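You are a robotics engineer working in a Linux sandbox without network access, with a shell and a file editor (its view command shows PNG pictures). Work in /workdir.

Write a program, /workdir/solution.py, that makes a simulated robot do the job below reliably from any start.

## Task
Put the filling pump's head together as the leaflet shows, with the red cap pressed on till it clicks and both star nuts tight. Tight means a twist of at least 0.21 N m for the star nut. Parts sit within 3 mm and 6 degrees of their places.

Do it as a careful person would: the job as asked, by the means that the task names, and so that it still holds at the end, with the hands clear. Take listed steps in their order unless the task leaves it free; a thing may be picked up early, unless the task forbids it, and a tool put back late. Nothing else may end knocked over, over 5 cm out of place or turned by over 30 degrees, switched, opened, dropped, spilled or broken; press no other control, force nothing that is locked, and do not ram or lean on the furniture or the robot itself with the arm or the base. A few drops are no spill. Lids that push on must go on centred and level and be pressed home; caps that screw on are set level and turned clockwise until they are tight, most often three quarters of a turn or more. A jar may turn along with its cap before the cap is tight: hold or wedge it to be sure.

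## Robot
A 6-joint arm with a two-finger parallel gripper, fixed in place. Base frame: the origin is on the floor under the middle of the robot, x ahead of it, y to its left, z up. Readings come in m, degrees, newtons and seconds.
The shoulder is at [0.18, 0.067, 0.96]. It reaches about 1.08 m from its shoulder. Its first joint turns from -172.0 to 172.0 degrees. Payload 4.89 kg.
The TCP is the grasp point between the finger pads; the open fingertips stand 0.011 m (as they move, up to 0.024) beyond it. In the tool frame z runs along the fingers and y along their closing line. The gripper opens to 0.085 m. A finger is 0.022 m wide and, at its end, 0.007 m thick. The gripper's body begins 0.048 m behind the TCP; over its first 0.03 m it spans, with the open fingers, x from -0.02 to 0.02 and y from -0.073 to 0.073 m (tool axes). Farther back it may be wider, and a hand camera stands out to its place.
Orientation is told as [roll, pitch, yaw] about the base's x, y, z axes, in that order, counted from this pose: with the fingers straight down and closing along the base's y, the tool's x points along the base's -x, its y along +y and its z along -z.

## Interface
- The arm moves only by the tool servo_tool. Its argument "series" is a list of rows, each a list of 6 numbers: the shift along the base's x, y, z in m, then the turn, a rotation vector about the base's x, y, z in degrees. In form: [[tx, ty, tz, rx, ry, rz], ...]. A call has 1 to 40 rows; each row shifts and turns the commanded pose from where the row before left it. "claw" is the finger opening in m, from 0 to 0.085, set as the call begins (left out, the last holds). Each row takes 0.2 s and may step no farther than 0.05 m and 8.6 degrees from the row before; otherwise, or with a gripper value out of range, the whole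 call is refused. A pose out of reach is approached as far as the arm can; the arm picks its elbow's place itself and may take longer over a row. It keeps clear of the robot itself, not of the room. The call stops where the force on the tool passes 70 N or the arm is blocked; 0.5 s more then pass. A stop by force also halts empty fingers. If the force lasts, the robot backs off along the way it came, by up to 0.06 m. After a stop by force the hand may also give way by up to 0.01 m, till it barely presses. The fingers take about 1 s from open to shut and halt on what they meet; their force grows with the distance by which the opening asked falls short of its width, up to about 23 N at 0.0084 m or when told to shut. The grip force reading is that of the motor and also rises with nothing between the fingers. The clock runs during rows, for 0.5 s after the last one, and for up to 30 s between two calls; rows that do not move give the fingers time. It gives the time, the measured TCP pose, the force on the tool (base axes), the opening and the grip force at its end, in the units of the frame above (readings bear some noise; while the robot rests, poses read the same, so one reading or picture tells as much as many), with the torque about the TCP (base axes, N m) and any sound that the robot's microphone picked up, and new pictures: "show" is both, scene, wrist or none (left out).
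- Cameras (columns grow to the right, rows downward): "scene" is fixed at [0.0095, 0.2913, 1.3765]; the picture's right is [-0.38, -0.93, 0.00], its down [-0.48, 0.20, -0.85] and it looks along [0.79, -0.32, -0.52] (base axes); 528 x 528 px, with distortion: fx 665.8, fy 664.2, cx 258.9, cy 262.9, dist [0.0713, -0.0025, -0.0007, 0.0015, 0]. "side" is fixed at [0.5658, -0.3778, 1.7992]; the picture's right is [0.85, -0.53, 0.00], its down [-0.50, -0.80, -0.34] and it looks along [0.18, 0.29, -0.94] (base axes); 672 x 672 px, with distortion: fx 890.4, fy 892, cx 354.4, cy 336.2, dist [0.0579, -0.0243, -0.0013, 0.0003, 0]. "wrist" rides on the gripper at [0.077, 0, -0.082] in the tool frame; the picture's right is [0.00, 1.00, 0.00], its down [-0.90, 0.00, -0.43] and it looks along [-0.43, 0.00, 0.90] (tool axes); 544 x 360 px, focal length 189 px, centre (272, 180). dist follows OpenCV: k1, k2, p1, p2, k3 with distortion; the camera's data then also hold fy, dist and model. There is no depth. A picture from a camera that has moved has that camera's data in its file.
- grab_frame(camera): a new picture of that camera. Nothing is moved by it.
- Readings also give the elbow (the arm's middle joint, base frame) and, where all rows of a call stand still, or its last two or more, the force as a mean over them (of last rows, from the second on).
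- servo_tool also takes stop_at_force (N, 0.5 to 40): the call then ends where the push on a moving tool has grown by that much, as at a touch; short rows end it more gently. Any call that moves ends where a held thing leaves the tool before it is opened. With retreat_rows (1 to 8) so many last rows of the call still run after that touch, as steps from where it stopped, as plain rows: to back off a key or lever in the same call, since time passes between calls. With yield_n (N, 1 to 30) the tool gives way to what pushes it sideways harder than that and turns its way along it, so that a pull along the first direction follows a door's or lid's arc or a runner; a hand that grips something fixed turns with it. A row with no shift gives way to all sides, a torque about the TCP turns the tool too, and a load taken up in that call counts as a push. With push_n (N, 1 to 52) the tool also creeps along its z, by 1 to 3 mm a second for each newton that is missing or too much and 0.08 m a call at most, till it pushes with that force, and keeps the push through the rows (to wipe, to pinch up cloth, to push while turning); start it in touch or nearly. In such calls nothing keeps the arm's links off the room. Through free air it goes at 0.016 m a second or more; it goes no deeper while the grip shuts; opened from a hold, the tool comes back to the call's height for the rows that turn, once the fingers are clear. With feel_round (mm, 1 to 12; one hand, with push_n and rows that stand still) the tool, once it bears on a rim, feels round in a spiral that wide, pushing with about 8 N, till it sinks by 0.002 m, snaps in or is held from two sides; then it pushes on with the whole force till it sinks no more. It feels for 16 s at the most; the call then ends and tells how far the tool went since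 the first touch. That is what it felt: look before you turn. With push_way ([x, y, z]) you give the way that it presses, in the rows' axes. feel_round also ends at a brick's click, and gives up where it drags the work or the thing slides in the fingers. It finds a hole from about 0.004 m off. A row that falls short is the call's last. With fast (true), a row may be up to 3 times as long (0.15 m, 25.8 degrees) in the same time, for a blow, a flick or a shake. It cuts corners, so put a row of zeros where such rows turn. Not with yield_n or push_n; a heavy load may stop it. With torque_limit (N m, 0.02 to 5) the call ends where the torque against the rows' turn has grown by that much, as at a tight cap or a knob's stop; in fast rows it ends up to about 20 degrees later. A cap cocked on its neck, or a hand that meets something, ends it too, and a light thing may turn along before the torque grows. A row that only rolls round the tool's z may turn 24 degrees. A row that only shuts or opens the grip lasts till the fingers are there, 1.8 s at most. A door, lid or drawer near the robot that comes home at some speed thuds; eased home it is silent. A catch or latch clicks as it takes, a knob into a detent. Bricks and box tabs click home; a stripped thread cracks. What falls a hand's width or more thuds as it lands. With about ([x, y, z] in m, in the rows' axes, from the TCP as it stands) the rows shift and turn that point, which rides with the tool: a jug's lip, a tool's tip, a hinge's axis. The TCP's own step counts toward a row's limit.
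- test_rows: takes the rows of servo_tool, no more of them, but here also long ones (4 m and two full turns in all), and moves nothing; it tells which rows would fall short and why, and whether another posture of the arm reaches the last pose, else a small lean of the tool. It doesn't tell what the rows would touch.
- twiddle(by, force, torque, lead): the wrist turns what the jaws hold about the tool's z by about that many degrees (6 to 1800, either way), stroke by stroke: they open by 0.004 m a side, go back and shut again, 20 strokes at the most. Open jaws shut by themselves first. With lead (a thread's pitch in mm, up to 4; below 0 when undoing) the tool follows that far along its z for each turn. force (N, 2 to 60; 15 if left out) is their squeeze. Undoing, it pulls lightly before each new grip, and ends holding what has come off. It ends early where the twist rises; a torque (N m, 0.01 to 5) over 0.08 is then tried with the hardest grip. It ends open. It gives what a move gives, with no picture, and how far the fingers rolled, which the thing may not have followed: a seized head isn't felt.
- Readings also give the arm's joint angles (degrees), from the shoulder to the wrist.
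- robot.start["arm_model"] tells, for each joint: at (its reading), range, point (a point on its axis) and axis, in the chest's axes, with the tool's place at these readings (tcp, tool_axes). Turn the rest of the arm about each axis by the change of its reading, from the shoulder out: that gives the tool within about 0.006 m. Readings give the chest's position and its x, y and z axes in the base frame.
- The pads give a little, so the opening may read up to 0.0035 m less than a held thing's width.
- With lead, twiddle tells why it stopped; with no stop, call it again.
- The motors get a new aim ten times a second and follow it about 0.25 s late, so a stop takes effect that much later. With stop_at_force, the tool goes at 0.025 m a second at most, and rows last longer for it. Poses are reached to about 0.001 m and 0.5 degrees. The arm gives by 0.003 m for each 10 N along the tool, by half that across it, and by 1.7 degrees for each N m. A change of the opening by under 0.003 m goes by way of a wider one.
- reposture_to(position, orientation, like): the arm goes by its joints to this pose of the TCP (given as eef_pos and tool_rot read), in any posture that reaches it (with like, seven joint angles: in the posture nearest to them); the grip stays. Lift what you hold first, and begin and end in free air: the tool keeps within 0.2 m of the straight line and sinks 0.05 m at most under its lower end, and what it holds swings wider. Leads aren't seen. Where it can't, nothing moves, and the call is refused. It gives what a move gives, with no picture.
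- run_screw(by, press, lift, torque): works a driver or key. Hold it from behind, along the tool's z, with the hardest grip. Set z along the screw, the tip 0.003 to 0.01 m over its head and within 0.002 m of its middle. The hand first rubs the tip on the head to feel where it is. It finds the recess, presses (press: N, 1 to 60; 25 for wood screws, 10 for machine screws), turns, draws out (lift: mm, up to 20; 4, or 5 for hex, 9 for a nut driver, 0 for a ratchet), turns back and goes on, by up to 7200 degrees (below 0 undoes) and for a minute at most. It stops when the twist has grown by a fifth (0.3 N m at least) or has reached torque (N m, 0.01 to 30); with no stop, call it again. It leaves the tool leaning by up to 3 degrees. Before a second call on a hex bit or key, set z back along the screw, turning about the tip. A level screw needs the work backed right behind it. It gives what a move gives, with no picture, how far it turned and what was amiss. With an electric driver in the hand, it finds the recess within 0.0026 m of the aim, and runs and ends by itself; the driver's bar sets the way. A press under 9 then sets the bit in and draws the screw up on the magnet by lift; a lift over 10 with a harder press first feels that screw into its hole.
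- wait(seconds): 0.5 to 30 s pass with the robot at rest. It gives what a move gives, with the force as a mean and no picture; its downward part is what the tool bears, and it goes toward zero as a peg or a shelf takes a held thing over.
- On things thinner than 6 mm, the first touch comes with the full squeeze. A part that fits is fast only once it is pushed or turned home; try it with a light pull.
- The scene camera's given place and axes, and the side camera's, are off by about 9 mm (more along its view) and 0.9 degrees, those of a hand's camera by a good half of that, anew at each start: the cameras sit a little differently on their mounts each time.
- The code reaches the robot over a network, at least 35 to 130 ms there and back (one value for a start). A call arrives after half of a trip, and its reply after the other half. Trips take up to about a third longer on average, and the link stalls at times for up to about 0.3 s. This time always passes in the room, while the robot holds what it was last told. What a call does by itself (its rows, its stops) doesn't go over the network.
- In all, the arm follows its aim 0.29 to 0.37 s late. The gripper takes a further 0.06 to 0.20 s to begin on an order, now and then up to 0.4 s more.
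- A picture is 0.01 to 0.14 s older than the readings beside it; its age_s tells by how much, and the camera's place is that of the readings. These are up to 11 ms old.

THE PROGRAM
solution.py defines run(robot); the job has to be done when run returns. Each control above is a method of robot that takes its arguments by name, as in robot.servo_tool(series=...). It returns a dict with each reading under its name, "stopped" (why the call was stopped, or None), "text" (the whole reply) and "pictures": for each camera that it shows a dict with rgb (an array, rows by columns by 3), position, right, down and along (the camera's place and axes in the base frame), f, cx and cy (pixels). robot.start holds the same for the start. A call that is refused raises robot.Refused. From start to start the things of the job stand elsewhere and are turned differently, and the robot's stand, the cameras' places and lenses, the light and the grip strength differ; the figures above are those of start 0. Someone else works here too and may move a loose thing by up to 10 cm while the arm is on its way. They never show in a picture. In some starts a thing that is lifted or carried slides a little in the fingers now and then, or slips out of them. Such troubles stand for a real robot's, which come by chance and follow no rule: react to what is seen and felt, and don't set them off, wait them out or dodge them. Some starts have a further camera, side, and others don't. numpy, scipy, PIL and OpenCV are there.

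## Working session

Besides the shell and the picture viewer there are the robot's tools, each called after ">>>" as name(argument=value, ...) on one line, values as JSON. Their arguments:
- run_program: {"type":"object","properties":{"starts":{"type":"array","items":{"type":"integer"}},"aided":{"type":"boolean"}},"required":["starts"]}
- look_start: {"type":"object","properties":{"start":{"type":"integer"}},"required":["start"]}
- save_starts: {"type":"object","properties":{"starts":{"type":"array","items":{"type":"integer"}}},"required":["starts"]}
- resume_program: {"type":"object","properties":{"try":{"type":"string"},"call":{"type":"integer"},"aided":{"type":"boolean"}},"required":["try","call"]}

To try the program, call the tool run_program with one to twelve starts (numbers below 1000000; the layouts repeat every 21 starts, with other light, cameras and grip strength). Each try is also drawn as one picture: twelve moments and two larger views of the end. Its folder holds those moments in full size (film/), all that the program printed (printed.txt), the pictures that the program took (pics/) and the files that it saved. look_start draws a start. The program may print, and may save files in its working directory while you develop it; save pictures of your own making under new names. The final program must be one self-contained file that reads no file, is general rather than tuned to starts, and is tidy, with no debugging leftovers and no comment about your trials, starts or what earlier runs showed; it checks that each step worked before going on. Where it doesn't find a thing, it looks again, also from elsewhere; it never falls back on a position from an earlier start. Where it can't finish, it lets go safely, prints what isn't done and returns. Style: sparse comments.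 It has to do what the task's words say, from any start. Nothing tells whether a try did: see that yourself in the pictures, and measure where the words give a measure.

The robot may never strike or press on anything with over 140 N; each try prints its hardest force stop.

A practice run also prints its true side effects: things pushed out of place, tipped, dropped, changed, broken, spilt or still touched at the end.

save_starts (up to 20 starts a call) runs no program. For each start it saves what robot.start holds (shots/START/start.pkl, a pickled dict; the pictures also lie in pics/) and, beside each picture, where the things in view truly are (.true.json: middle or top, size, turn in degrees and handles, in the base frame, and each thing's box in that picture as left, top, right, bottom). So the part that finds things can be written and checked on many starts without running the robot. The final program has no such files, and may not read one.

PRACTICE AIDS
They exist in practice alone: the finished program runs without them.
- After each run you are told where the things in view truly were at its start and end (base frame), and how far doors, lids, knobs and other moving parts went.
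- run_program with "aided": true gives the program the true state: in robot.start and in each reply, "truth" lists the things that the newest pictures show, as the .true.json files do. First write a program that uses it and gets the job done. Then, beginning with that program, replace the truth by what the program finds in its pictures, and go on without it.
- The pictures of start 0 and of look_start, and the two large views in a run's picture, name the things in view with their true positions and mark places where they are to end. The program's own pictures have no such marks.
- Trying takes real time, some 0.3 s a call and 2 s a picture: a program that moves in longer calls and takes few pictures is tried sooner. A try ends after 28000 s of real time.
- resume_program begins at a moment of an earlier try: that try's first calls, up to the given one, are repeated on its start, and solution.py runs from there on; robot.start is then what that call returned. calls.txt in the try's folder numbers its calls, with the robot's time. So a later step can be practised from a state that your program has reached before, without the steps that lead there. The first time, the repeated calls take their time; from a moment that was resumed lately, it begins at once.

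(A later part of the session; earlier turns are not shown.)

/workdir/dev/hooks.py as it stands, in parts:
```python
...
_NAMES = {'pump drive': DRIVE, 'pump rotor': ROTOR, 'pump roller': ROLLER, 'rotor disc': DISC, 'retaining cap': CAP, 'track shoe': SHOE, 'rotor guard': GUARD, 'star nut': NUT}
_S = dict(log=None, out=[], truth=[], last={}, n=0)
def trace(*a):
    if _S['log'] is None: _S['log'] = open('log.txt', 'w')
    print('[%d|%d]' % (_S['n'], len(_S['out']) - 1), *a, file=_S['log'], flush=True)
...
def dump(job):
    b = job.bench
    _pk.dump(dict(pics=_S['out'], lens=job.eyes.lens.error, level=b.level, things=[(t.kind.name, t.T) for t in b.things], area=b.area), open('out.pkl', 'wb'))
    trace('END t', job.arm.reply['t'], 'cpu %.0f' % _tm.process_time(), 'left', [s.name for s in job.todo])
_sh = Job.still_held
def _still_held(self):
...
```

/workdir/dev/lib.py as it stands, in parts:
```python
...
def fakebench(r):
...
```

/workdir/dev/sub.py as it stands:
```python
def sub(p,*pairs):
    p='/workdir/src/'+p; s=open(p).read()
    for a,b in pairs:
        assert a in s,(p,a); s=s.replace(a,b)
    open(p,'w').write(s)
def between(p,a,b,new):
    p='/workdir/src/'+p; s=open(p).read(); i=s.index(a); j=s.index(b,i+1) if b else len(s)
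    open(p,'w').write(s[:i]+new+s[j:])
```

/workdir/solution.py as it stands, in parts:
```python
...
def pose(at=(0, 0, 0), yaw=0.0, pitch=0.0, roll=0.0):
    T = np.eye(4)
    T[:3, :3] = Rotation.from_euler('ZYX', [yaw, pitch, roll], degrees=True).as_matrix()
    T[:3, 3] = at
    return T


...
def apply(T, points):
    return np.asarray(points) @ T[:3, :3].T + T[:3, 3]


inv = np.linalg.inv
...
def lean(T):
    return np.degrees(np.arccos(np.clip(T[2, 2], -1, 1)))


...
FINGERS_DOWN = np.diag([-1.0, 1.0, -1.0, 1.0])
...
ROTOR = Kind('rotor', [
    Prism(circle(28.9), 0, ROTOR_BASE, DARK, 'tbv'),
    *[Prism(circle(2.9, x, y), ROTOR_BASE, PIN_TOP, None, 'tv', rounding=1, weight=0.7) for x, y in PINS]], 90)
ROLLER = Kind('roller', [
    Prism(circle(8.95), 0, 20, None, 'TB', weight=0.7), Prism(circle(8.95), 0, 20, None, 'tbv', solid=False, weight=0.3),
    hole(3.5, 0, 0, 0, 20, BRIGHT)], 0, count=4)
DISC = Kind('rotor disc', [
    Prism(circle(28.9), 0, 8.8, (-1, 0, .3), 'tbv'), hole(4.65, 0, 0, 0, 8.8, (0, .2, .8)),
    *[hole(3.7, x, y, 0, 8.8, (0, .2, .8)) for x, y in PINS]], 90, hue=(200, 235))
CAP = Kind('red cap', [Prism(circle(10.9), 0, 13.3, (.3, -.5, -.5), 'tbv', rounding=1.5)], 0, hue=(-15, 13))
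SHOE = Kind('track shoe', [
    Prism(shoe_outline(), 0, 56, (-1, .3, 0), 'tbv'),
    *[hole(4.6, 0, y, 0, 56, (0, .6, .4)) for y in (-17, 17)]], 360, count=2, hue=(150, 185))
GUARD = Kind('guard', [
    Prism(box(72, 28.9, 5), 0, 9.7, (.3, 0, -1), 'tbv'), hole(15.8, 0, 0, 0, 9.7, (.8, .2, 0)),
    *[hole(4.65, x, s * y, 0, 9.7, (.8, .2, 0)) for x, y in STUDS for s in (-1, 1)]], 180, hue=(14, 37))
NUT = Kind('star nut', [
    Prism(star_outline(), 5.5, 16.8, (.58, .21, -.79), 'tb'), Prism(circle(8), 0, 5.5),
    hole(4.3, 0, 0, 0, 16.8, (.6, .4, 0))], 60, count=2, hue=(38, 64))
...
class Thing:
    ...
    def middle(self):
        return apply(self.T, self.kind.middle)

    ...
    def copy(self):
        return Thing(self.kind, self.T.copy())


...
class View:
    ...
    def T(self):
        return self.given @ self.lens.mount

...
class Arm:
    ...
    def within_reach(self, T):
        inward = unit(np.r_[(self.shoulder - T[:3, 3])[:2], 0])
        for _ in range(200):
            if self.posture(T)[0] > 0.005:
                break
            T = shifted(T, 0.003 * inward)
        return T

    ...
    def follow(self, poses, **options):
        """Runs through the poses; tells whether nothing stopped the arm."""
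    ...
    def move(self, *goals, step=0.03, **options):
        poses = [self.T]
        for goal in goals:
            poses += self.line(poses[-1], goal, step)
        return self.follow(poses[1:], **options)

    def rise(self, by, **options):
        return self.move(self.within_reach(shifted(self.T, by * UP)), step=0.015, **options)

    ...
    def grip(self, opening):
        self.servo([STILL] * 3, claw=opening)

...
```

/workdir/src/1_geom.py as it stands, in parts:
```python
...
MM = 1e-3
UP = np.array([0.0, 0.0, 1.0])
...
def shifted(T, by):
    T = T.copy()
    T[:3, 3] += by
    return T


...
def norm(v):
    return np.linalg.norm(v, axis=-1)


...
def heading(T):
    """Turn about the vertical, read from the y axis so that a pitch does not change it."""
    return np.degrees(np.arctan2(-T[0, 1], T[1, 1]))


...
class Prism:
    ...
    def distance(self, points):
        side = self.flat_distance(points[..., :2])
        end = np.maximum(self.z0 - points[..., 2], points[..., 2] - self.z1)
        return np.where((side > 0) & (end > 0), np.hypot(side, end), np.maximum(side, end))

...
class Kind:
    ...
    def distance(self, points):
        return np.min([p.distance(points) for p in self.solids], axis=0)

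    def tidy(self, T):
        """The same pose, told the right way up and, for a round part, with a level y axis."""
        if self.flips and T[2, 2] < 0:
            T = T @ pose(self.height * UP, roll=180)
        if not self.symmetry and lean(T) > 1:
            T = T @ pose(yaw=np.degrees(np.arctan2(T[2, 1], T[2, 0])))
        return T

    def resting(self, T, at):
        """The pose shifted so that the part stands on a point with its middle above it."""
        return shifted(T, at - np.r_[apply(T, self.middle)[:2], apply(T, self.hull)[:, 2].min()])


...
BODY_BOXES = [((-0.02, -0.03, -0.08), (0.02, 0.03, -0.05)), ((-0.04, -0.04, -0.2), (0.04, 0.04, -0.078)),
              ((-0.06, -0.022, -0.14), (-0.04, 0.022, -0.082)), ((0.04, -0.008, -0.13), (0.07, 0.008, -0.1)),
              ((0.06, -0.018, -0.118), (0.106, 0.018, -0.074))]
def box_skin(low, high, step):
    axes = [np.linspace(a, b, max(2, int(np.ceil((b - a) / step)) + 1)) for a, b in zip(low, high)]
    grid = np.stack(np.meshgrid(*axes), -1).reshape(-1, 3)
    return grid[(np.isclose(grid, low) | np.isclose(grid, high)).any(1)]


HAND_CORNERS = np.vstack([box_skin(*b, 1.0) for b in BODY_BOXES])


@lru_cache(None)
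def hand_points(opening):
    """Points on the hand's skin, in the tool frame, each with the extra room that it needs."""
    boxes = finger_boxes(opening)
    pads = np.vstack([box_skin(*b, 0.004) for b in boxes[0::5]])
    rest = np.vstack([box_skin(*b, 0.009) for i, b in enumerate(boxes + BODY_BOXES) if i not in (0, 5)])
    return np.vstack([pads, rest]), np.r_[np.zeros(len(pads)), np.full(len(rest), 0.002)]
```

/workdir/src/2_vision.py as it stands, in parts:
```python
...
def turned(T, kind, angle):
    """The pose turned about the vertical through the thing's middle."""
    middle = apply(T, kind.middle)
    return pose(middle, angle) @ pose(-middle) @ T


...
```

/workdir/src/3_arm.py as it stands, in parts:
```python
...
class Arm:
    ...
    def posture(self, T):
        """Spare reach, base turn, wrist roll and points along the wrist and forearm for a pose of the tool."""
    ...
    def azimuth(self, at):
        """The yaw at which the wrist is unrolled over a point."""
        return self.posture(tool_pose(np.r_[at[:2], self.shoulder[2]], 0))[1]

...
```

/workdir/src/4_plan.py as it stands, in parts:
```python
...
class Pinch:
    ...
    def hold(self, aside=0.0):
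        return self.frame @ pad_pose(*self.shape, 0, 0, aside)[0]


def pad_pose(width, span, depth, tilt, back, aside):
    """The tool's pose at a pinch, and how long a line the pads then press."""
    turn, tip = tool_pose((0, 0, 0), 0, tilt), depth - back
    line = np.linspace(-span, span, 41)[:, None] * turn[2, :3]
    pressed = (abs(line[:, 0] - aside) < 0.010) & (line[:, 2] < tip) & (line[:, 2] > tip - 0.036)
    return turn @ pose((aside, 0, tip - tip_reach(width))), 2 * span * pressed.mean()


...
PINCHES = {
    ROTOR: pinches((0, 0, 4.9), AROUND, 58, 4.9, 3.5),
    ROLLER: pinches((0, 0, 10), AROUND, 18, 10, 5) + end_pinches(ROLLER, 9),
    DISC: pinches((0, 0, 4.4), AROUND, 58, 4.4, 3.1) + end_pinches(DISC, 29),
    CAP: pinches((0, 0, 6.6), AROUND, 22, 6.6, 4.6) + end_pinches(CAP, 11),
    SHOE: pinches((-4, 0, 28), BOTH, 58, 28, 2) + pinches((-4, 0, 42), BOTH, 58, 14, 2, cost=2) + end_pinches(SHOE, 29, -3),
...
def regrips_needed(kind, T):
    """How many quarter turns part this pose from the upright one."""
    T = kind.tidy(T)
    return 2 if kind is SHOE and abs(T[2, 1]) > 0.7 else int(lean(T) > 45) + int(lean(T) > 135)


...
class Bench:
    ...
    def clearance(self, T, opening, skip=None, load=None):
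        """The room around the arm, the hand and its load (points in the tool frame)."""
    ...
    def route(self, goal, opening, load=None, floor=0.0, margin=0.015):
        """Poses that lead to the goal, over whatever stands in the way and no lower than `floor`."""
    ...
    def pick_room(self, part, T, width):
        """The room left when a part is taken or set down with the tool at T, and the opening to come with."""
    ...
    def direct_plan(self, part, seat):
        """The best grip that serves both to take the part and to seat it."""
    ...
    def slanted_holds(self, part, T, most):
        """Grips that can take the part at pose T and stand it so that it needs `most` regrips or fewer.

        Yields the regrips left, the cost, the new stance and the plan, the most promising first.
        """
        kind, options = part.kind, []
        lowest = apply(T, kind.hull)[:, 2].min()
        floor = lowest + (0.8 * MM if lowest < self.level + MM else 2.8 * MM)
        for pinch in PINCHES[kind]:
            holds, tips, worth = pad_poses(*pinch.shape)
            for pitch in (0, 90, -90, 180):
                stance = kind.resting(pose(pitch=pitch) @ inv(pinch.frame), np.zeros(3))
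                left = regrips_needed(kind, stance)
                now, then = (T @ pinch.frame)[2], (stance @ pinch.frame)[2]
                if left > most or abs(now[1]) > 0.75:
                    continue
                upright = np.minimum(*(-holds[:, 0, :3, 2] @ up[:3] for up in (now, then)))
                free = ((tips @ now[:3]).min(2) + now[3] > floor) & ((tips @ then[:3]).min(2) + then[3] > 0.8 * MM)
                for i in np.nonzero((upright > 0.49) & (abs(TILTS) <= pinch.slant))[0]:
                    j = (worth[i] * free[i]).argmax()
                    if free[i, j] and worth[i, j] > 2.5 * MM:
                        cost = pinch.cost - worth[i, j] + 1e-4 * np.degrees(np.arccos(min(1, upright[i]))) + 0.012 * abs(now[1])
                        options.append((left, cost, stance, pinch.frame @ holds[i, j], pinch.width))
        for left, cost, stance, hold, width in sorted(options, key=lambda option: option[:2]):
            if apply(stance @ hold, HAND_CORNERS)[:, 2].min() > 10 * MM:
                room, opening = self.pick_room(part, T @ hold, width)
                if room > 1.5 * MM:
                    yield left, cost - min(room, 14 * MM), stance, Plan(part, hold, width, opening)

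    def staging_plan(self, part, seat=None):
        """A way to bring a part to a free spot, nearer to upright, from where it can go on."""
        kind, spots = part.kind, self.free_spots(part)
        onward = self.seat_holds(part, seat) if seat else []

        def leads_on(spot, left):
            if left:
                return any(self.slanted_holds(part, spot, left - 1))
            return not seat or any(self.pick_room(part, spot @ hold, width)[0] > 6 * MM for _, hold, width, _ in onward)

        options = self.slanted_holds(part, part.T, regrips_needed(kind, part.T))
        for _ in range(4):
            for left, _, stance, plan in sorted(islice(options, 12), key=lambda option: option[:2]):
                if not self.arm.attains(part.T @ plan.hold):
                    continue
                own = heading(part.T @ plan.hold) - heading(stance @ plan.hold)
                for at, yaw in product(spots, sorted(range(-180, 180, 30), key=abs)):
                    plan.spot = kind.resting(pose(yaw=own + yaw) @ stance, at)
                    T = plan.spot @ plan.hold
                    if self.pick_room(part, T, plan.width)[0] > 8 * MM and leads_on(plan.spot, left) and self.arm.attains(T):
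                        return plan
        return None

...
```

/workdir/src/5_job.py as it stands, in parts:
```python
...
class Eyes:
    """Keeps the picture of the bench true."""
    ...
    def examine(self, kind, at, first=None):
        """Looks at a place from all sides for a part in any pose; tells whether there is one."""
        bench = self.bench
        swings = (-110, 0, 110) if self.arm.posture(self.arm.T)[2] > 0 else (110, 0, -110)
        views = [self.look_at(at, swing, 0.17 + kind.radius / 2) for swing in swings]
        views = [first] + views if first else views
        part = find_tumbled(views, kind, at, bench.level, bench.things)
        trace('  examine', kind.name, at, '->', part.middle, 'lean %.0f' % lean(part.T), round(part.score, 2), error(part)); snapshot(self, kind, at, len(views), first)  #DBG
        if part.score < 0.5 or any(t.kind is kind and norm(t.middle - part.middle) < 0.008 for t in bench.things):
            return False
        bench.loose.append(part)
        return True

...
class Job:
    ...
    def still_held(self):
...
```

```bash
cd /workdir && python - <<'E'
import sys; sys.path.insert(0,'dev')
from sub import *
sub('5_job.py',("snapshot(self, kind, at, len(views), first)","snapshot(self, kind, at, views)"))
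s=open('dev/hooks.py').read()
s=s[:s.index('_sh = Job.still_held')]
s=s.replace("things=[(t.kind.name, t.T) for t in b.things], area=b.area)","things=[(t.kind.name, t.T) for t in b.things], area=b.area, snaps=_S['snaps'])").replace("last={}, n=0)","last={}, n=0, snaps=[])")
s+='''
def truth_of_kind(kind): return [(t['centre'], t['tilt']) for t in _S['truth'] if _NAMES.get(t['name']) is kind]
_look = Eyes.look
def _look2(self):
    v = _look(self); v.index = len(_S['out']) - 1; return v
Eyes.look = _look2
def snapshot(eyes, kind, at, views):
    _S['snaps'].append(dict(kind=kind.name, at=at, views=[v.index for v in views], things=[(t.kind.name, t.T.copy()) for t in eyes.bench.things]))
_run = Job.run
def _run2(self):
    try: _run(self)
    except Trouble: raise
    except Exception:
        import traceback; trace('CRASH', traceback.format_exc()); dump(self); raise
Job.run = _run2
_carry = Job.carry
def _carry2(self, T):
    arm = self.arm
    rng = _S.setdefault('rng', np.random.default_rng(int(abs(self.bench.drive.middle[0]) * 100) + DROP_SEED))
    done = _S.setdefault('dropped', set())
    if DROP_P and self.plan.spot is None and self.todo[0].name not in done:
        done.add(self.todo[0].name)
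        if rng.random() < DROP_P:
            load = apply(self.in_hand, self.held.kind.hull[::2])
            P = self.bench.route(T @ inv(self.in_hand), self.width, load)
            k = int(rng.integers(3, max(4, len(P) - DROP_END)))
            if rng.random() < DROP_TILT:
                k = max(3, k // 3)
                arm.follow(P[:k]); arm.rise(0.07)
                arm.move(arm.within_reach(arm.T @ pose(pitch=rng.uniform(-25, 50), roll=rng.uniform(-25, 25))))
                arm.follow([arm.T] * 2, claw=self.width + 0.02)
            else:
                arm.follow(P[:k]); arm.follow(P[k:k + 4], claw=self.width + 0.02)
            trace('INJECTED', self.held.kind.name, k, len(P), arm.at)
            arm.grip(0); self.still_held()
    _carry(self, T)
Job.carry = _carry2
DROP_P, DROP_SEED, DROP_TILT, DROP_END = 0, 0, 0, 0
'''
open('dev/hooks.py','w').write(s)
E
cat > build.sh <<'E'
#!/bin/bash
cd /workdir
if [ "$1" = final ]; then cat src/[1-9]*.py | grep -v '#DBG' > solution.py; else cat src/[1-9]*.py dev/hooks.py > solution.py; [ -n "$1" ] && echo "DROP_P, DROP_SEED, DROP_TILT, DROP_END = $1" >> solution.py; fi
python -c "import ast;ast.parse(open('solution.py').read())" && wc -l solution.py
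E
./build.sh "0.7,0,0.3,2"
cat > dev/e2.py <<'E'
exec(open('/workdir/dev/lib.py').read())
V,a,b=fakebench('013_start11')
a.attains=lambda T: True
def show(p): 
    if not p: return None
    return (p.part.kind.name, 'direct' if p.spot is None else (p.spot[:3,3], round(lean(p.spot)), regrips_needed(p.part.kind,p.spot)), 'slant', round(lean(p.part.T@p.hold@FINGERS_DOWN)), None if p.spot is None else round(lean(p.spot@p.hold@FINGERS_DOWN)), 'w',round(p.width*1e3))
for part in [t for t in b.loose if t.kind is SHOE]:
    t=time.time(); print(show(b.direct_plan(part,SEATS[7])), show(b.staging_plan(part,SEATS[7])), time.time()-t)
b.seated=b.seated[:1]
for kind,seat in ((ROTOR,0),(ROLLER,1),(DISC,5),(CAP,6),(SHOE,7),(GUARD,9),(NUT,10)):
    for pr in ((90,0),(-90,0),(0,90),(180,0),(112,0),(35,0)):
        part=Thing(kind,kind.tidy(kind.resting(pose(yaw=40,pitch=pr[0],roll=pr[1]),np.array([0.42,-0.47,b.level]))))
        b.loose.append(part); out=[]; t=time.time()
        for i in range(4):
            p=b.direct_plan(part,SEATS[seat]) or b.staging_plan(part,SEATS[seat]); out.append(show(p) and show(p)[1:])
            if not p or p.spot is None: break
            part.T=kind.tidy(p.spot)
        b.loose.remove(part)
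        print(kind.name,pr,'%.1fs'%(time.time()-t),[o and (o[0] if o[0]=='direct' else o[0][2],o[2],o[3],o[5]) for o in out])
E
python dev/e2.py
```

```text
1957 solution.py
None None 0.9884254932403564
None ('track shoe', (array([ 0.36, -0.81,  0.74]), 0, 0), 'slant', 0, 0, 'w', 58) 0.5265603065490723
rotor (90, 0) 0.9s [(0, 42, 48, 58), ('direct', 0, None, 58)]
rotor (-90, 0) 0.8s [(0, 42, 48, 58), ('direct', 0, None, 58)]
rotor (0, 90) 1.8s [(1, 0, 0, 58), (0, 36, 54, 58), ('direct', 0, None, 58)]
rotor (180, 0) 1.3s [(1, 48, 42, 58), (0, 42, 48, 58), ('direct', 0, None, 58)]
rotor (112, 0) 1.3s [(1, 10, 12, 58), (0, 42, 48, 58), ('direct', 0, None, 58)]
rotor (35, 0) 0.1s [('direct', 35, None, 58)]
roller (90, 0) 1.6s [(0, 36, 54, 18), ('direct', 0, None, 18)]
roller (-90, 0) 3.8s [(0, 36, 54, 18), ('direct', 0, None, 18)]
roller (0, 90) 151.5s [(1, 0, 0, 18), (1, 0, 0, 18), (1, 0, 0, 18), (1, 0, 0, 18)]
roller (180, 0) 0.4s [('direct', 0, None, 18)]
roller (112, 0) 1.3s [(0, 32, 36, 18), ('direct', 0, None, 18)]
roller (35, 0) 0.4s [('direct', 35, None, 18)]
rotor disc (90, 0) 1.1s [(0, 54, 36, 58), ('direct', 0, None, 58)]
rotor disc (-90, 0) 4.2s [(0, 36, 54, 58), ('direct', 0, None, 58)]
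rotor disc (0, 90) 20.1s [(0, 46, 54, 58), ('direct', 0, None, 58)]
rotor disc (180, 0) 0.2s [('direct', 0, None, 58)]
rotor disc (112, 0) 0.8s [(0, 32, 36, 58), ('direct', 0, None, 58)]
rotor disc (35, 0) 0.1s [('direct', 35, None, 58)]
red cap (90, 0) 1.2s [(0, 30, 60, 22), ('direct', 0, None, 22)]
red cap (-90, 0) 0.9s [(0, 30, 60, 22), ('direct', 0, None, 22)]
red cap (0, 90) 1.8s [(1, 0, 0, 22), (0, 31, 60, 22), ('direct', 0, None, 22)]
red cap (180, 0) 1.6s [(1, 48, 42, 22), (0, 30, 60, 22), ('direct', 0, None, 22)]
red cap (112, 0) 1.5s [(1, 10, 12, 22), (0, 30, 60, 22), ('direct', 0, None, 22)]
red cap (35, 0) 0.1s [('direct', 35, None, 22)]
track shoe (90, 0) 0.5s [(0, 48, 42, 58), ('direct', 0, None, 58)]
track shoe (-90, 0) 1.1s [(0, 36, 54, 58), ('direct', 0, None, 58)]
track shoe (0, 90) 2.9s [(1, 42, 48, 56), (0, 42, 48, 58), ('direct', 0, None, 58)]
track shoe (180, 0) 0.0s [('direct', 0, None, 58)]
track shoe (112, 0) 0.5s [(0, 32, 36, 58), ('direct', 0, None, 58)]
track shoe (35, 0) 0.0s [('direct', 35, None, 58)]
guard (90, 0) 1.0s [(0, 54, 36, 58), ('direct', 0, None, 58)]
guard (-90, 0) 0.5s [(0, 54, 36, 58), ('direct', 0, None, 58)]
guard (0, 90) 0.4s [None]
guard (180, 0) 0.0s [('direct', 0, None, 58)]
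guard (112, 0) 0.5s [(0, 32, 36, 58), ('direct', 0, None, 58)]
guard (35, 0) 0.0s [('direct', 35, None, 58)]
star nut (90, 0) 1.0s [(0, 48, 42, 28), ('direct', 0, None, 28)]
star nut (-90, 0) 0.5s [(0, 30, 60, 28), ('direct', 0, None, 28)]
star nut (0, 90) 1.1s [(1, 0, 0, 32), (0, 30, 60, 32), ('direct', 0, None, 28)]
star nut (180, 0) 1.1s [(1, 48, 42, 28), (0, 48, 42, 28), ('direct', 0, None, 28)]
star nut (112, 0) 1.0s [(1, 10, 12, 28), (0, 48, 42, 28), ('direct', 0, None, 28)]
star nut (35, 0) 0.0s [('direct', 35, None, 28)]
```

```bash
cd /workdir && python - <<'E'
import sys; sys.path.insert(0,'dev')
from sub import *
sub('4_plan.py',('''            if apply(stance @ hold, HAND_CORNERS)[:, 2].min() > 10 * MM:
''','''            points, extra = hand_points(round(width + 12 * MM, 3))
            if (apply(stance @ hold, points)[:, 2] - extra)[extra > 0].min() > 6 * MM:
'''),("plan.width)[0] > 8 * MM and leads_on","plan.width)[0] > 6 * MM and leads_on"))
sub('1_geom.py',('''HAND_CORNERS = np.vstack([box_skin(*b, 1.0) for b in BODY_BOXES])


''',''))
E
cat > dev/e3.py <<'E'
exec(open('/workdir/dev/lib.py').read())
V,a,b=fakebench('013_start11')
part=[t for t in b.loose if t.kind is SHOE][0]; print(part.middle, heading(part.T), norm((part.middle-a.shoulder)[:2]), a.azimuth(part.middle))
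for p in PINCHES[SHOE]:
    for tilt in range(-60,61,6):
        T=part.T@p.frame@pad_pose(*p.shape,tilt,0,0)[0]
        sp,_,roll,_=a.posture(T)
        if sp>-0.01 and T[2,2]<-0.49: print(p.shape,round(heading(p.frame)),tilt,round(sp,3),round(roll),round(a.posture(shifted(T,.08*UP))[0],3),round(b.clearance(T,p.width+.012,part),4))
E
python dev/e3.py; python dev/e2.py | grep -E "^roller|None None"
```

```text
[ 0.5  -0.94  0.77] 82.10423234045041 1.0428477377815992 -72.2775689357122
(0.058, 0.028, 0.002) 0 -60 0.01 -162 0.02 -0.0505
(0.058, 0.028, 0.002) 0 -54 0.012 -160 0.019 -0.0493
(0.058, 0.028, 0.002) 0 -48 0.01 -158 0.015 -0.056
(0.058, 0.028, 0.002) 0 -42 0.004 -156 0.006 -0.0405
(0.058, 0.028, 0.002) 0 -36 -0.006 -155 -0.006 -0.0154
(0.058, 0.028, 0.002) 180 36 -0.006 25 -0.006 -0.0154
(0.058, 0.028, 0.002) 180 42 0.004 24 0.006 -0.0405
(0.058, 0.028, 0.002) 180 48 0.01 22 0.015 -0.056
(0.058, 0.028, 0.002) 180 54 0.012 20 0.019 -0.0493
(0.058, 0.028, 0.002) 180 60 0.01 18 0.02 -0.0505
(0.058, 0.014, 0.002) 0 -60 0.012 -162 0.021 -0.0505
(0.058, 0.014, 0.002) 0 -54 0.014 -160 0.02 -0.0493
(0.058, 0.014, 0.002) 0 -48 0.011 -158 0.015 -0.0539
(0.058, 0.014, 0.002) 0 -42 0.005 -156 0.005 -0.0274
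(0.058, 0.014, 0.002) 0 -36 -0.005 -155 -0.007 -0.0019
(0.058, 0.014, 0.002) 180 36 -0.005 25 -0.007 -0.0019
(0.058, 0.014, 0.002) 180 42 0.005 24 0.005 -0.0274
(0.058, 0.014, 0.002) 180 48 0.011 22 0.015 -0.0539
(0.058, 0.014, 0.002) 180 54 0.014 20 0.02 -0.0493
(0.058, 0.014, 0.002) 180 60 0.012 18 0.021 -0.0505
None None 1.1391479969024658
roller (90, 0) 1.7s [(0, 36, 54, 18), ('direct', 0, None, 18)]
roller (-90, 0) 4.1s [(0, 36, 54, 18), ('direct', 0, None, 18)]
roller (0, 90) 209.6s [(1, 0, 0, 18), (1, 0, 0, 18), (1, 0, 0, 18), (1, 0, 0, 18)]
roller (180, 0) 0.5s [('direct', 0, None, 18)]
roller (112, 0) 1.4s [(0, 32, 36, 18), ('direct', 0, None, 18)]
roller (35, 0) 0.4s [('direct', 35, None, 18)]
```

```bash
cd /workdir && cat >> dev/e3.py <<'E'
print()
p=PINCHES[SHOE][3]
for tilt in (36,42,48):
    T=part.T@p.frame@pad_pose(*p.shape,tilt,0,0)[0]
    pts,extra=hand_points(.07); P=apply(T,pts); L=a.posture(T)[3]
    print(tilt,[(t.kind.name,round(float((t.distance(P)-extra).min()),4), round(float(t.distance(L).min()-.06),4), t.distance(L).argmin()) for t in b.things if min((t.distance(P)-extra).min(),t.distance(L).min()-.06)<0.006], (P[:,2]-extra).min()-b.level, L[:,2].min()-b.level)
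print(L, a.side_step,a.wrist_step,a.hand_length,a.stretch)
E
python dev/e3.py | sed -n '/^$/,$p'; cat > dev/e4.py <<'E'
exec(open('/workdir/dev/lib.py').read())
V,a,b=fakebench('013_start11'); b.seated=b.seated[:1]
kind=ROLLER
part=Thing(kind,kind.tidy(kind.resting(pose(yaw=40,roll=90),np.array([0.42,-0.47,b.level])))); b.loose.append(part); print(part.T)
for left,cost,stance,plan in islice(b.slanted_holds(part,part.T,1),8):
    T=part.T@plan.hold; S=shifted(stance,np.array([.4,-.4,b.level]))
    print(left,round(cost,4),round(lean(stance)),round(lean(T@FINGERS_DOWN)),round(lean(stance@plan.hold@FINGERS_DOWN)),round(a.posture(T)[2]),stance[2],[round(b.pick_room(part,turned(S,kind,y)@plan.hold,plan.width)[0],4) for y in (0,90,180,270)])
E
python dev/e4.py
```

```text
36 [('pump drive', 0.0542, -0.0019, np.int64(4))] 0.03653577895663673 0.1984361338510947
42 [('pump drive', 0.044, -0.0274, np.int64(5))] 0.03555912237322567 0.17338101346331036
48 [('pump drive', 0.0406, -0.0539, np.int64(5)), ('rotor', 0.0996, -0.006, np.int64(4)), ('roller', 0.098, -0.0017, np.int64(4)), ('rotor disc', 0.0929, -0.0099, np.int64(4)), ('red cap', 0.105, -0.0089, np.int64(4))] 0.022290606626398146 0.14658744619610342
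[[ 0.53 -0.75  0.96]
 [ 0.52 -0.73  0.93]
 [ 0.51 -0.71  0.91]
 [ 0.5  -0.68  0.89]
 [ 0.47 -0.7   0.89]
 [ 0.44 -0.71  0.89]
 [ 0.41 -0.72  0.89]
 [ 0.38 -0.74  0.89]
 [ 0.36 -0.69  0.89]
 [ 0.34 -0.64  0.9 ]
 [ 0.31 -0.59  0.9 ]
 [ 0.29 -0.54  0.91]
 [ 0.27 -0.49  0.91]] 0.13397219999999999 0.10003802680633264 0.24200994 0.8170457197654377
[[ 0.   -0.77  0.64  0.41]
 [ 0.   -0.64 -0.77 -0.46]
 [ 1.    0.    0.    0.75]
 [ 0.    0.    0.    1.  ]]
0 -0.0135 180 42 48 -17 [ 0.   -0.   -1.    0.02] [np.float64(0.011), np.float64(0.011), np.float64(0.011), np.float64(-0.0006)]
0 -0.0155 180 48 42 164 [-0.    0.   -1.    0.02] [np.float64(0.0102), -1.0, np.float64(0.0102), np.float64(0.0102)]
0 -0.0183 180 36 54 -18 [ 0.   -0.   -1.    0.02] [np.float64(0.0095), np.float64(0.0095), np.float64(0.0095), np.float64(-0.0137)]
0 -0.015 180 54 36 165 [-0.    0.   -1.    0.02] [np.float64(0.0135), np.float64(0.0006), np.float64(0.0135), np.float64(0.0135)]
0 -0.0167 180 30 60 -18 [ 0.   -0.   -1.    0.02] [np.float64(0.0108), np.float64(0.008), np.float64(0.0108), np.float64(-0.0108)]
0 -0.0073 180 55 36 160 [-0.    0.   -1.    0.02] [np.float64(0.0144), np.float64(0.0004), np.float64(0.0144), np.float64(0.0144)]
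0 -0.0121 180 31 60 -18 [ 0.    0.   -1.    0.02] [np.float64(0.0079), np.float64(0.0052), np.float64(0.0079), np.float64(-0.0093)]
0 -0.0121 180 31 60 -18 [ 0.   -0.   -1.    0.02] [np.float64(0.0079), np.float64(0.0052), np.float64(0.0079), np.float64(-0.0093)]
```

```bash
cd /workdir && ls && wc -l src/*.py dev/*.py && cat build.sh && cat src/1_geom.py
```

```text
build.sh
dev
m.py
m_scene.png
m_side.png
pics
runs
shots
solution.py
src
src_bak1
start0
t.py
v.png
v2.png
   333 src/1_geom.py
   472 src/2_vision.py
   142 src/3_arm.py
   305 src/4_plan.py
   628 src/5_job.py
    12 dev/a1.py
     6 dev/a2.py
     8 dev/a3.py
    11 dev/a4.py
    13 dev/a5.py
     9 dev/a6.py
    14 dev/a7.py
    20 dev/base0.py
    22 dev/c1.py
    48 dev/c2.py
    10 dev/c3.py
    20 dev/d1.py
    10 dev/e1.py
    19 dev/e2.py
    15 dev/e3.py
     7 dev/e4.py
    32 dev/g1.py
   120 dev/g2.py
    22 dev/geo.py
    74 dev/hooks.py
    48 dev/lib.py
     8 dev/sub.py
     7 dev/sum.py
    91 dev/x1.py
  2526 total
#!/bin/bash
cd /workdir
if [ "$1" = final ]; then cat src/[1-9]*.py | grep -v '#DBG' > solution.py; else cat src/[1-9]*.py dev/hooks.py > solution.py; [ -n "$1" ] && echo "DROP_P, DROP_SEED, DROP_TILT, DROP_END = $1" >> solution.py; fi
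python -c "import ast;ast.parse(open('solution.py').read())" && wc -l solution.py
"""Assembles the filling pump's head in the leaflet's order.

The hand camera is calibrated on the kit itself. Parts are found by fitting their
edge models to its pictures: on the bench, in the fingers and once they are seated.
"""
from contextlib import suppress
from functools import lru_cache
from itertools import islice, product

import cv2
import numpy as np
from scipy.spatial.transform import Rotation

MM = 1e-3
UP = np.array([0.0, 0.0, 1.0])


class Trouble(Exception):
    """The job cannot go on."""


class Setback(Exception):
    """Something went amiss that another attempt may mend."""


# ---------------------------------------------------------------- poses

def pose(at=(0, 0, 0), yaw=0.0, pitch=0.0, roll=0.0):
    T = np.eye(4)
    T[:3, :3] = Rotation.from_euler('ZYX', [yaw, pitch, roll], degrees=True).as_matrix()
    T[:3, 3] = at
    return T


def shifted(T, by):
    T = T.copy()
    T[:3, 3] += by
    return T


def apply(T, points):
    return np.asarray(points) @ T[:3, :3].T + T[:3, 3]


inv = np.linalg.inv


def norm(v):
    return np.linalg.norm(v, axis=-1)


def unit(v):
    return v / (norm(v)[..., None] + 1e-12)


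def wrap(angle, period=360.0):
    return (angle + period / 2) % period - period / 2


def heading(T):
    """Turn about the vertical, read from the y axis so that a pitch does not change it."""
    return np.degrees(np.arctan2(-T[0, 1], T[1, 1]))


def lean(T):
    return np.degrees(np.arccos(np.clip(T[2, 2], -1, 1)))


def turn_between(A, B):
    return Rotation.from_matrix(B[:3, :3] @ A[:3, :3].T).as_rotvec(degrees=True)


FINGERS_DOWN = np.diag([-1.0, 1.0, -1.0, 1.0])


def tool_pose(at, yaw, tilt=0.0):
    """Fingers down; a positive tilt swings the tips away from the camera's side."""
    return pose(at, yaw, -tilt) @ FINGERS_DOWN


# ---------------------------------------------------------------- shapes of the kit (mm)

def circle(radius, x=0.0, y=0.0):
    n = int(np.clip(radius * 3, 16, 64))
    a = np.arange(n) * 2 * np.pi / n
    r = radius / np.cos(np.pi / n) ** 0.67
    return np.c_[x + r * np.cos(a), y + r * np.sin(a)]


def polygon(corners, step=2.5):
    corners = np.array(corners, float)
    return np.vstack([np.linspace(a, b, max(1, round(norm(b - a) / step)), endpoint=False)
                      for a, b in zip(corners, np.roll(corners, -1, 0))])


def box(x, y, cut=0.0, step=2.5):
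    half = [(x, cut - y), (x, y - cut), (x - cut, y), (cut - x, y)] if cut else [(x, -y), (x, y)]
    return polygon(half + [(-a, -b) for a, b in half], step)


BRIGHT = np.full(3, 1 / 3)
DARK = -BRIGHT
WARM = np.array([2.0, 0.3, -2.0])


class Prism:
    """An upright extrusion.

    The picture's colour, weighted by `signal`, falls across its outline from inside to outside;
    without a signal, any change of brightness counts.
    `edges` tells what is looked for: t and b the skylines of top and bottom, v those of the
    wall, T and B the whole rim of the top or bottom face.
    """
    CELL, BORDER = 0.5 * MM, 12 * MM

    def __init__(self, outline, z0, z1, signal=None, edges='', rounding=0.0, solid=True, weight=1.0):
        self.outline = outline * MM
        self.z0, self.z1, self.rounding = z0 * MM, z1 * MM, rounding * MM
        self.signal, self.either = (BRIGHT, True) if signal is None else (np.array(signal), False)
        self.edges, self.solid, self.weight = edges, solid, weight
        after = np.roll(self.outline, -1, 0)
        self.mid = (self.outline + after) / 2
        self.tangent = unit(after - self.outline)
        self.normal = np.c_[self.tangent[:, 1], -self.tangent[:, 0]]
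        self.centre = (self.outline.min(0) + self.outline.max(0)) / 2
        self.radius = norm(self.outline - self.centre).max()
        if solid:
            self.low = self.outline.min(0) - self.BORDER
            size = np.ceil((np.ptp(self.outline, axis=0) + 2 * self.BORDER) / self.CELL).astype(int)
            inside = np.zeros(size[::-1], np.uint8)
            cv2.fillPoly(inside, [np.round((self.outline - self.low) / self.CELL * 16).astype(np.int32)], 1, shift=4)
            self.field = self.CELL * (cv2.distanceTransform(1 - inside, cv2.DIST_L2, 5)
                                      - cv2.distanceTransform(inside, cv2.DIST_L2, 5) + inside)

    def flat_distance(self, xy):
        cell = (xy - self.low) / self.CELL
        near = np.clip(cell, 0, np.array(self.field.shape[::-1]) - 1)
        i = np.round(near).astype(int)
        return self.field[i[..., 1], i[..., 0]] + norm(cell - near) * self.CELL

    def distance(self, points):
        side = self.flat_distance(points[..., :2])
        end = np.maximum(self.z0 - points[..., 2], points[..., 2] - self.z1)
        return np.where((side > 0) & (end > 0), np.hypot(side, end), np.maximum(side, end))

    def hides(self, points, eye, margin):
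        ray = eye - points
        rise = np.where(abs(ray[:, 2]) < 1e-6, 1e-6, ray[:, 2])
        ends = np.sort((np.array([self.z0, self.z1]) - points[:, 2:]) / rise[:, None], axis=1)
        run = (ray[:, :2] ** 2).sum(1) + 1e-9
        nearest = ((self.centre - points[:, :2]) * ray[:, :2]).sum(1) / run
        span = (self.radius + MM) / np.sqrt(run)
        t0 = np.maximum(np.maximum(ends[:, 0], nearest - span), 1.5 * MM / norm(ray))
        t1 = np.minimum(np.minimum(ends[:, 1], nearest + span), 1.0)
        hit = np.nonzero(t1 > t0)[0]
        hidden = np.zeros(len(points), bool)
        t = t0[hit, None] + (t1 - t0)[hit, None] * np.linspace(0, 1, 9)
        hidden[hit] = (self.flat_distance(points[hit, None, :2] + t[..., None] * ray[hit, None, :2]) < margin).any(1)
        return hidden

    def visible_edges(self, eye):
        """Rows of point, tangent and outward direction for the edges that show from `eye`."""
        rows = [np.zeros((0, 9))]
        away = ((self.mid - eye[:2]) * self.normal).sum(1)
        for z, up, skyline, rim in ((self.z1, 1, 't', 'T'), (self.z0, -1, 'b', 'B')):
            above = up * (eye[2] - z)
            if rim in self.edges and above > 0:
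                use = np.ones(len(away), bool)
            elif skyline in self.edges:
                use = away * np.sign(above) > 0.03 * abs(above)
            else:
                continue
            slope = np.arctan2(abs(above), abs(away[use]))
            inward, sunk = self.rounding * (1 - np.sin(slope)), self.rounding * (1 - np.cos(slope))
            zero = np.zeros(use.sum())
            out = np.c_[self.normal[use], zero] if above > 0 else np.c_[zero, zero, zero + up]
            rows.append(np.c_[self.mid[use] - self.normal[use] * inward[:, None], z - up * sunk,
                              self.tangent[use], zero, out])
        if 'v' in self.edges:
            heights = np.linspace(self.z0, self.z1, 2 + max(2, int((self.z1 - self.z0) / (2 * MM))))[1:-1]
            for i in np.nonzero((away > 0) != np.roll(away > 0, 1))[0]:
                out = self.normal[i] + self.normal[i - 1]
                rows.append(np.array([[*self.outline[i], z, 0, 0, 1, *out, 0] for z in heights]))
        return np.vstack(rows)


class Kind:
    """One sort of thing, with its origin in its underside.

    `symmetry` is the turn that leaves it as it was (0 if it is round); one that `flips` is the same either way up.
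    """

    def __init__(self, name, prisms, symmetry, count=1, hue=None, flips=False):
        self.name, self.prisms, self.symmetry = name, prisms, symmetry
        self.count, self.hue, self.flips = count, hue, flips
        self.solids = [p for p in prisms if p.solid]
        self.hull = np.vstack([np.c_[p.outline, np.full(len(p.outline), z)]
                               for p in self.solids for z in (p.z0, p.z1)])
        self.middle = (self.hull.min(0) + self.hull.max(0)) / 2
        self.radius = norm(self.hull - self.middle).max()
        self.height = self.hull[:, 2].max()

    def distance(self, points):
        return np.min([p.distance(points) for p in self.solids], axis=0)

    def tidy(self, T):
        """The same pose, told the right way up and, for a round part, with a level y axis."""
        if self.flips and T[2, 2] < 0:
            T = T @ pose(self.height * UP, roll=180)
        if not self.symmetry and lean(T) > 1:
            T = T @ pose(yaw=np.degrees(np.arctan2(T[2, 1], T[2, 0])))
        return T

    def resting(self, T, at):
        """The pose shifted so that the part stands on a point with its middle above it."""
        return shifted(T, at - np.r_[apply(T, self.middle)[:2], apply(T, self.hull)[:, 2].min()])


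def hole(radius, x, y, z0, z1, signal):
    return Prism(circle(radius, x, y), z0, z1, -np.array(signal), 'TB', solid=False)


PLATE, SQUARE_TOP, DOWEL_TOP, SHAFT_TOP, THREAD_END, STUD_TOP = 62.0, 73.0, 78.0, 110.0, 122.0, 142.0
STUDS = [(-56.0, 17.0), (56.0, -17.0)]
PINS = [(21.0, 0.0), (0.0, 21.0), (-21.0, 0.0), (0.0, -21.0)]
ROTOR_BASE, PIN_TOP = 9.8, 38.0
THREAD, PITCH = 7.5, 1.25


def shoe_outline():
    a = np.linspace(1, -1, 24, endpoint=False) * np.arccos(30 / 40)
    arc = np.c_[40 * np.cos(a) - 56, 40 * np.sin(a)]
    rim = polygon([arc[0] * (1, -1), (-26, -29), (9.5, -29), (12, -26.5), (12, 26.5), (9.5, 29), (-26, 29), arc[0]])
    return np.vstack([rim[:np.argmin(norm(rim - arc[0]))], arc])


def star_outline():
    a = np.arange(48) * np.pi / 24
    return (14.3 + 1.5 * np.cos(6 * a))[:, None] * np.c_[np.cos(a), np.sin(a)]


DRIVE = Kind('pump drive', [
    Prism(box(85, 60, 2, 4), 0, 60, BRIGHT, 't', rounding=6, weight=0.3),
    Prism(box(78, 46), 59, PLATE),
    Prism(box(5, 5, step=1.5), PLATE, SQUARE_TOP, DARK, 'bv'),
    Prism(circle(3.95), SQUARE_TOP, SHAFT_TOP, DARK, 'v'),
    *[Prism(circle(3.9, x, y), PLATE, THREAD_END, DARK, 'bv') for x, y in STUDS],
    *[Prism(circle(3.9, x, y), THREAD_END, STUD_TOP, DARK, 'v', weight=0.3) for x, y in STUDS],
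    *[Prism(circle(3.95, x, -y), PLATE, DOWEL_TOP, DARK, 'bv') for x, y in STUDS]], 180)
ROTOR = Kind('rotor', [
    Prism(circle(28.9), 0, ROTOR_BASE, DARK, 'tbv'),
    *[Prism(circle(2.9, x, y), ROTOR_BASE, PIN_TOP, None, 'tv', rounding=1, weight=0.7) for x, y in PINS]], 90)
ROLLER = Kind('roller', [
    Prism(circle(8.95), 0, 20, None, 'TB', weight=0.7), Prism(circle(8.95), 0, 20, None, 'tbv', solid=False, weight=0.3),
    hole(3.5, 0, 0, 0, 20, BRIGHT)], 0, count=4, flips=True)
DISC = Kind('rotor disc', [
    Prism(circle(28.9), 0, 8.8, (-1, 0, .3), 'tbv'), hole(4.65, 0, 0, 0, 8.8, (0, .2, .8)),
    *[hole(3.7, x, y, 0, 8.8, (0, .2, .8)) for x, y in PINS]], 90, hue=(200, 235), flips=True)
CAP = Kind('red cap', [Prism(circle(10.9), 0, 13.3, (.3, -.5, -.5), 'tbv', rounding=1.5)], 0, hue=(-15, 13))
SHOE = Kind('track shoe', [
    Prism(shoe_outline(), 0, 56, (-1, .3, 0), 'tbv'),
    *[hole(4.6, 0, y, 0, 56, (0, .6, .4)) for y in (-17, 17)]], 360, count=2, hue=(150, 185), flips=True)
GUARD = Kind('guard', [
    Prism(box(72, 28.9, 5), 0, 9.7, (.3, 0, -1), 'tbv'), hole(15.8, 0, 0, 0, 9.7, (.8, .2, 0)),
    *[hole(4.65, x, s * y, 0, 9.7, (.8, .2, 0)) for x, y in STUDS for s in (-1, 1)]], 180, hue=(14, 37), flips=True)
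NUT = Kind('star nut', [
    Prism(star_outline(), 5.5, 16.8, (.58, .21, -.79), 'tb'), Prism(circle(8), 0, 5.5),
    hole(4.3, 0, 0, 0, 16.8, (.6, .4, 0))], 60, count=2, hue=(38, 64))
LEAFLET = Kind('leaflet', [
    Prism(box(210, 153, step=14), -1, 0, WARM, 'T', solid=False), Prism(box(213, 158, step=40), -80, -0.6)], 360)
LEAFLET_STANCE = pose((0, 0, 0.1325), roll=60)
PARTS = [ROTOR, ROLLER, DISC, CAP, SHOE, GUARD, NUT]


class Thing:
    def __init__(self, kind, T):
        self.kind, self.T, self.score, self.sure = kind, T, 0.0, True

    @property
    def corners(self):
        return apply(self.T, self.kind.hull)

    @property
    def period(self):
        """The turn about the vertical that leaves it as it was."""
        return self.kind.symmetry if lean(self.T) < 2 else 360

    @property
    def middle(self):
        return apply(self.T, self.kind.middle)

    def distance(self, points):
        return self.kind.distance(apply(inv(self.T), points))

    def copy(self):
        return Thing(self.kind, self.T.copy())


# ---------------------------------------------------------------- shape of the hand

def tip_reach(opening):
    """How far the fingertips stand beyond the TCP."""
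    return np.sqrt(0.0571 ** 2 - (opening / 2 - 0.0049) ** 2) - 0.0325


def finger_boxes(opening):
    h, tip = opening / 2, tip_reach(opening)
    right = [((-0.011, h, tip - 0.0375), (0.011, h + 0.0075, tip)),
             ((-0.011, h + 0.007, tip - 0.0375), (0.011, h + 0.014, tip - 0.017)),
             ((-0.0135, h + 0.002, tip - 0.062), (0.0135, h + 0.03, tip - 0.036)),
             ((-0.02, min(h, 0.012), -0.09), (0.02, max(h + 0.031, 0.066), -0.048)),
             ((-0.02, h + 0.002, -0.05), (0.02, h + 0.024, tip - 0.044))]
    return right + [((a[0], -b[1], a[2]), (b[0], -a[1], b[2])) for a, b in right]


BODY_BOXES = [((-0.02, -0.03, -0.08), (0.02, 0.03, -0.05)), ((-0.04, -0.04, -0.2), (0.04, 0.04, -0.078)),
              ((-0.06, -0.022, -0.14), (-0.04, 0.022, -0.082)), ((0.04, -0.008, -0.13), (0.07, 0.008, -0.1)),
              ((0.06, -0.018, -0.118), (0.106, 0.018, -0.074))]


def box_skin(low, high, step):
    axes = [np.linspace(a, b, max(2, int(np.ceil((b - a) / step)) + 1)) for a, b in zip(low, high)]
    grid = np.stack(np.meshgrid(*axes), -1).reshape(-1, 3)
    return grid[(np.isclose(grid, low) | np.isclose(grid, high)).any(1)]


@lru_cache(None)
def hand_points(opening):
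    """Points on the hand's skin, in the tool frame, each with the extra room that it needs."""
    boxes = finger_boxes(opening)
    pads = np.vstack([box_skin(*b, 0.004) for b in boxes[0::5]])
    rest = np.vstack([box_skin(*b, 0.009) for i, b in enumerate(boxes + BODY_BOXES) if i not in (0, 5)])
    return np.vstack([pads, rest]), np.r_[np.zeros(len(pads)), np.full(len(rest), 0.002)]
```

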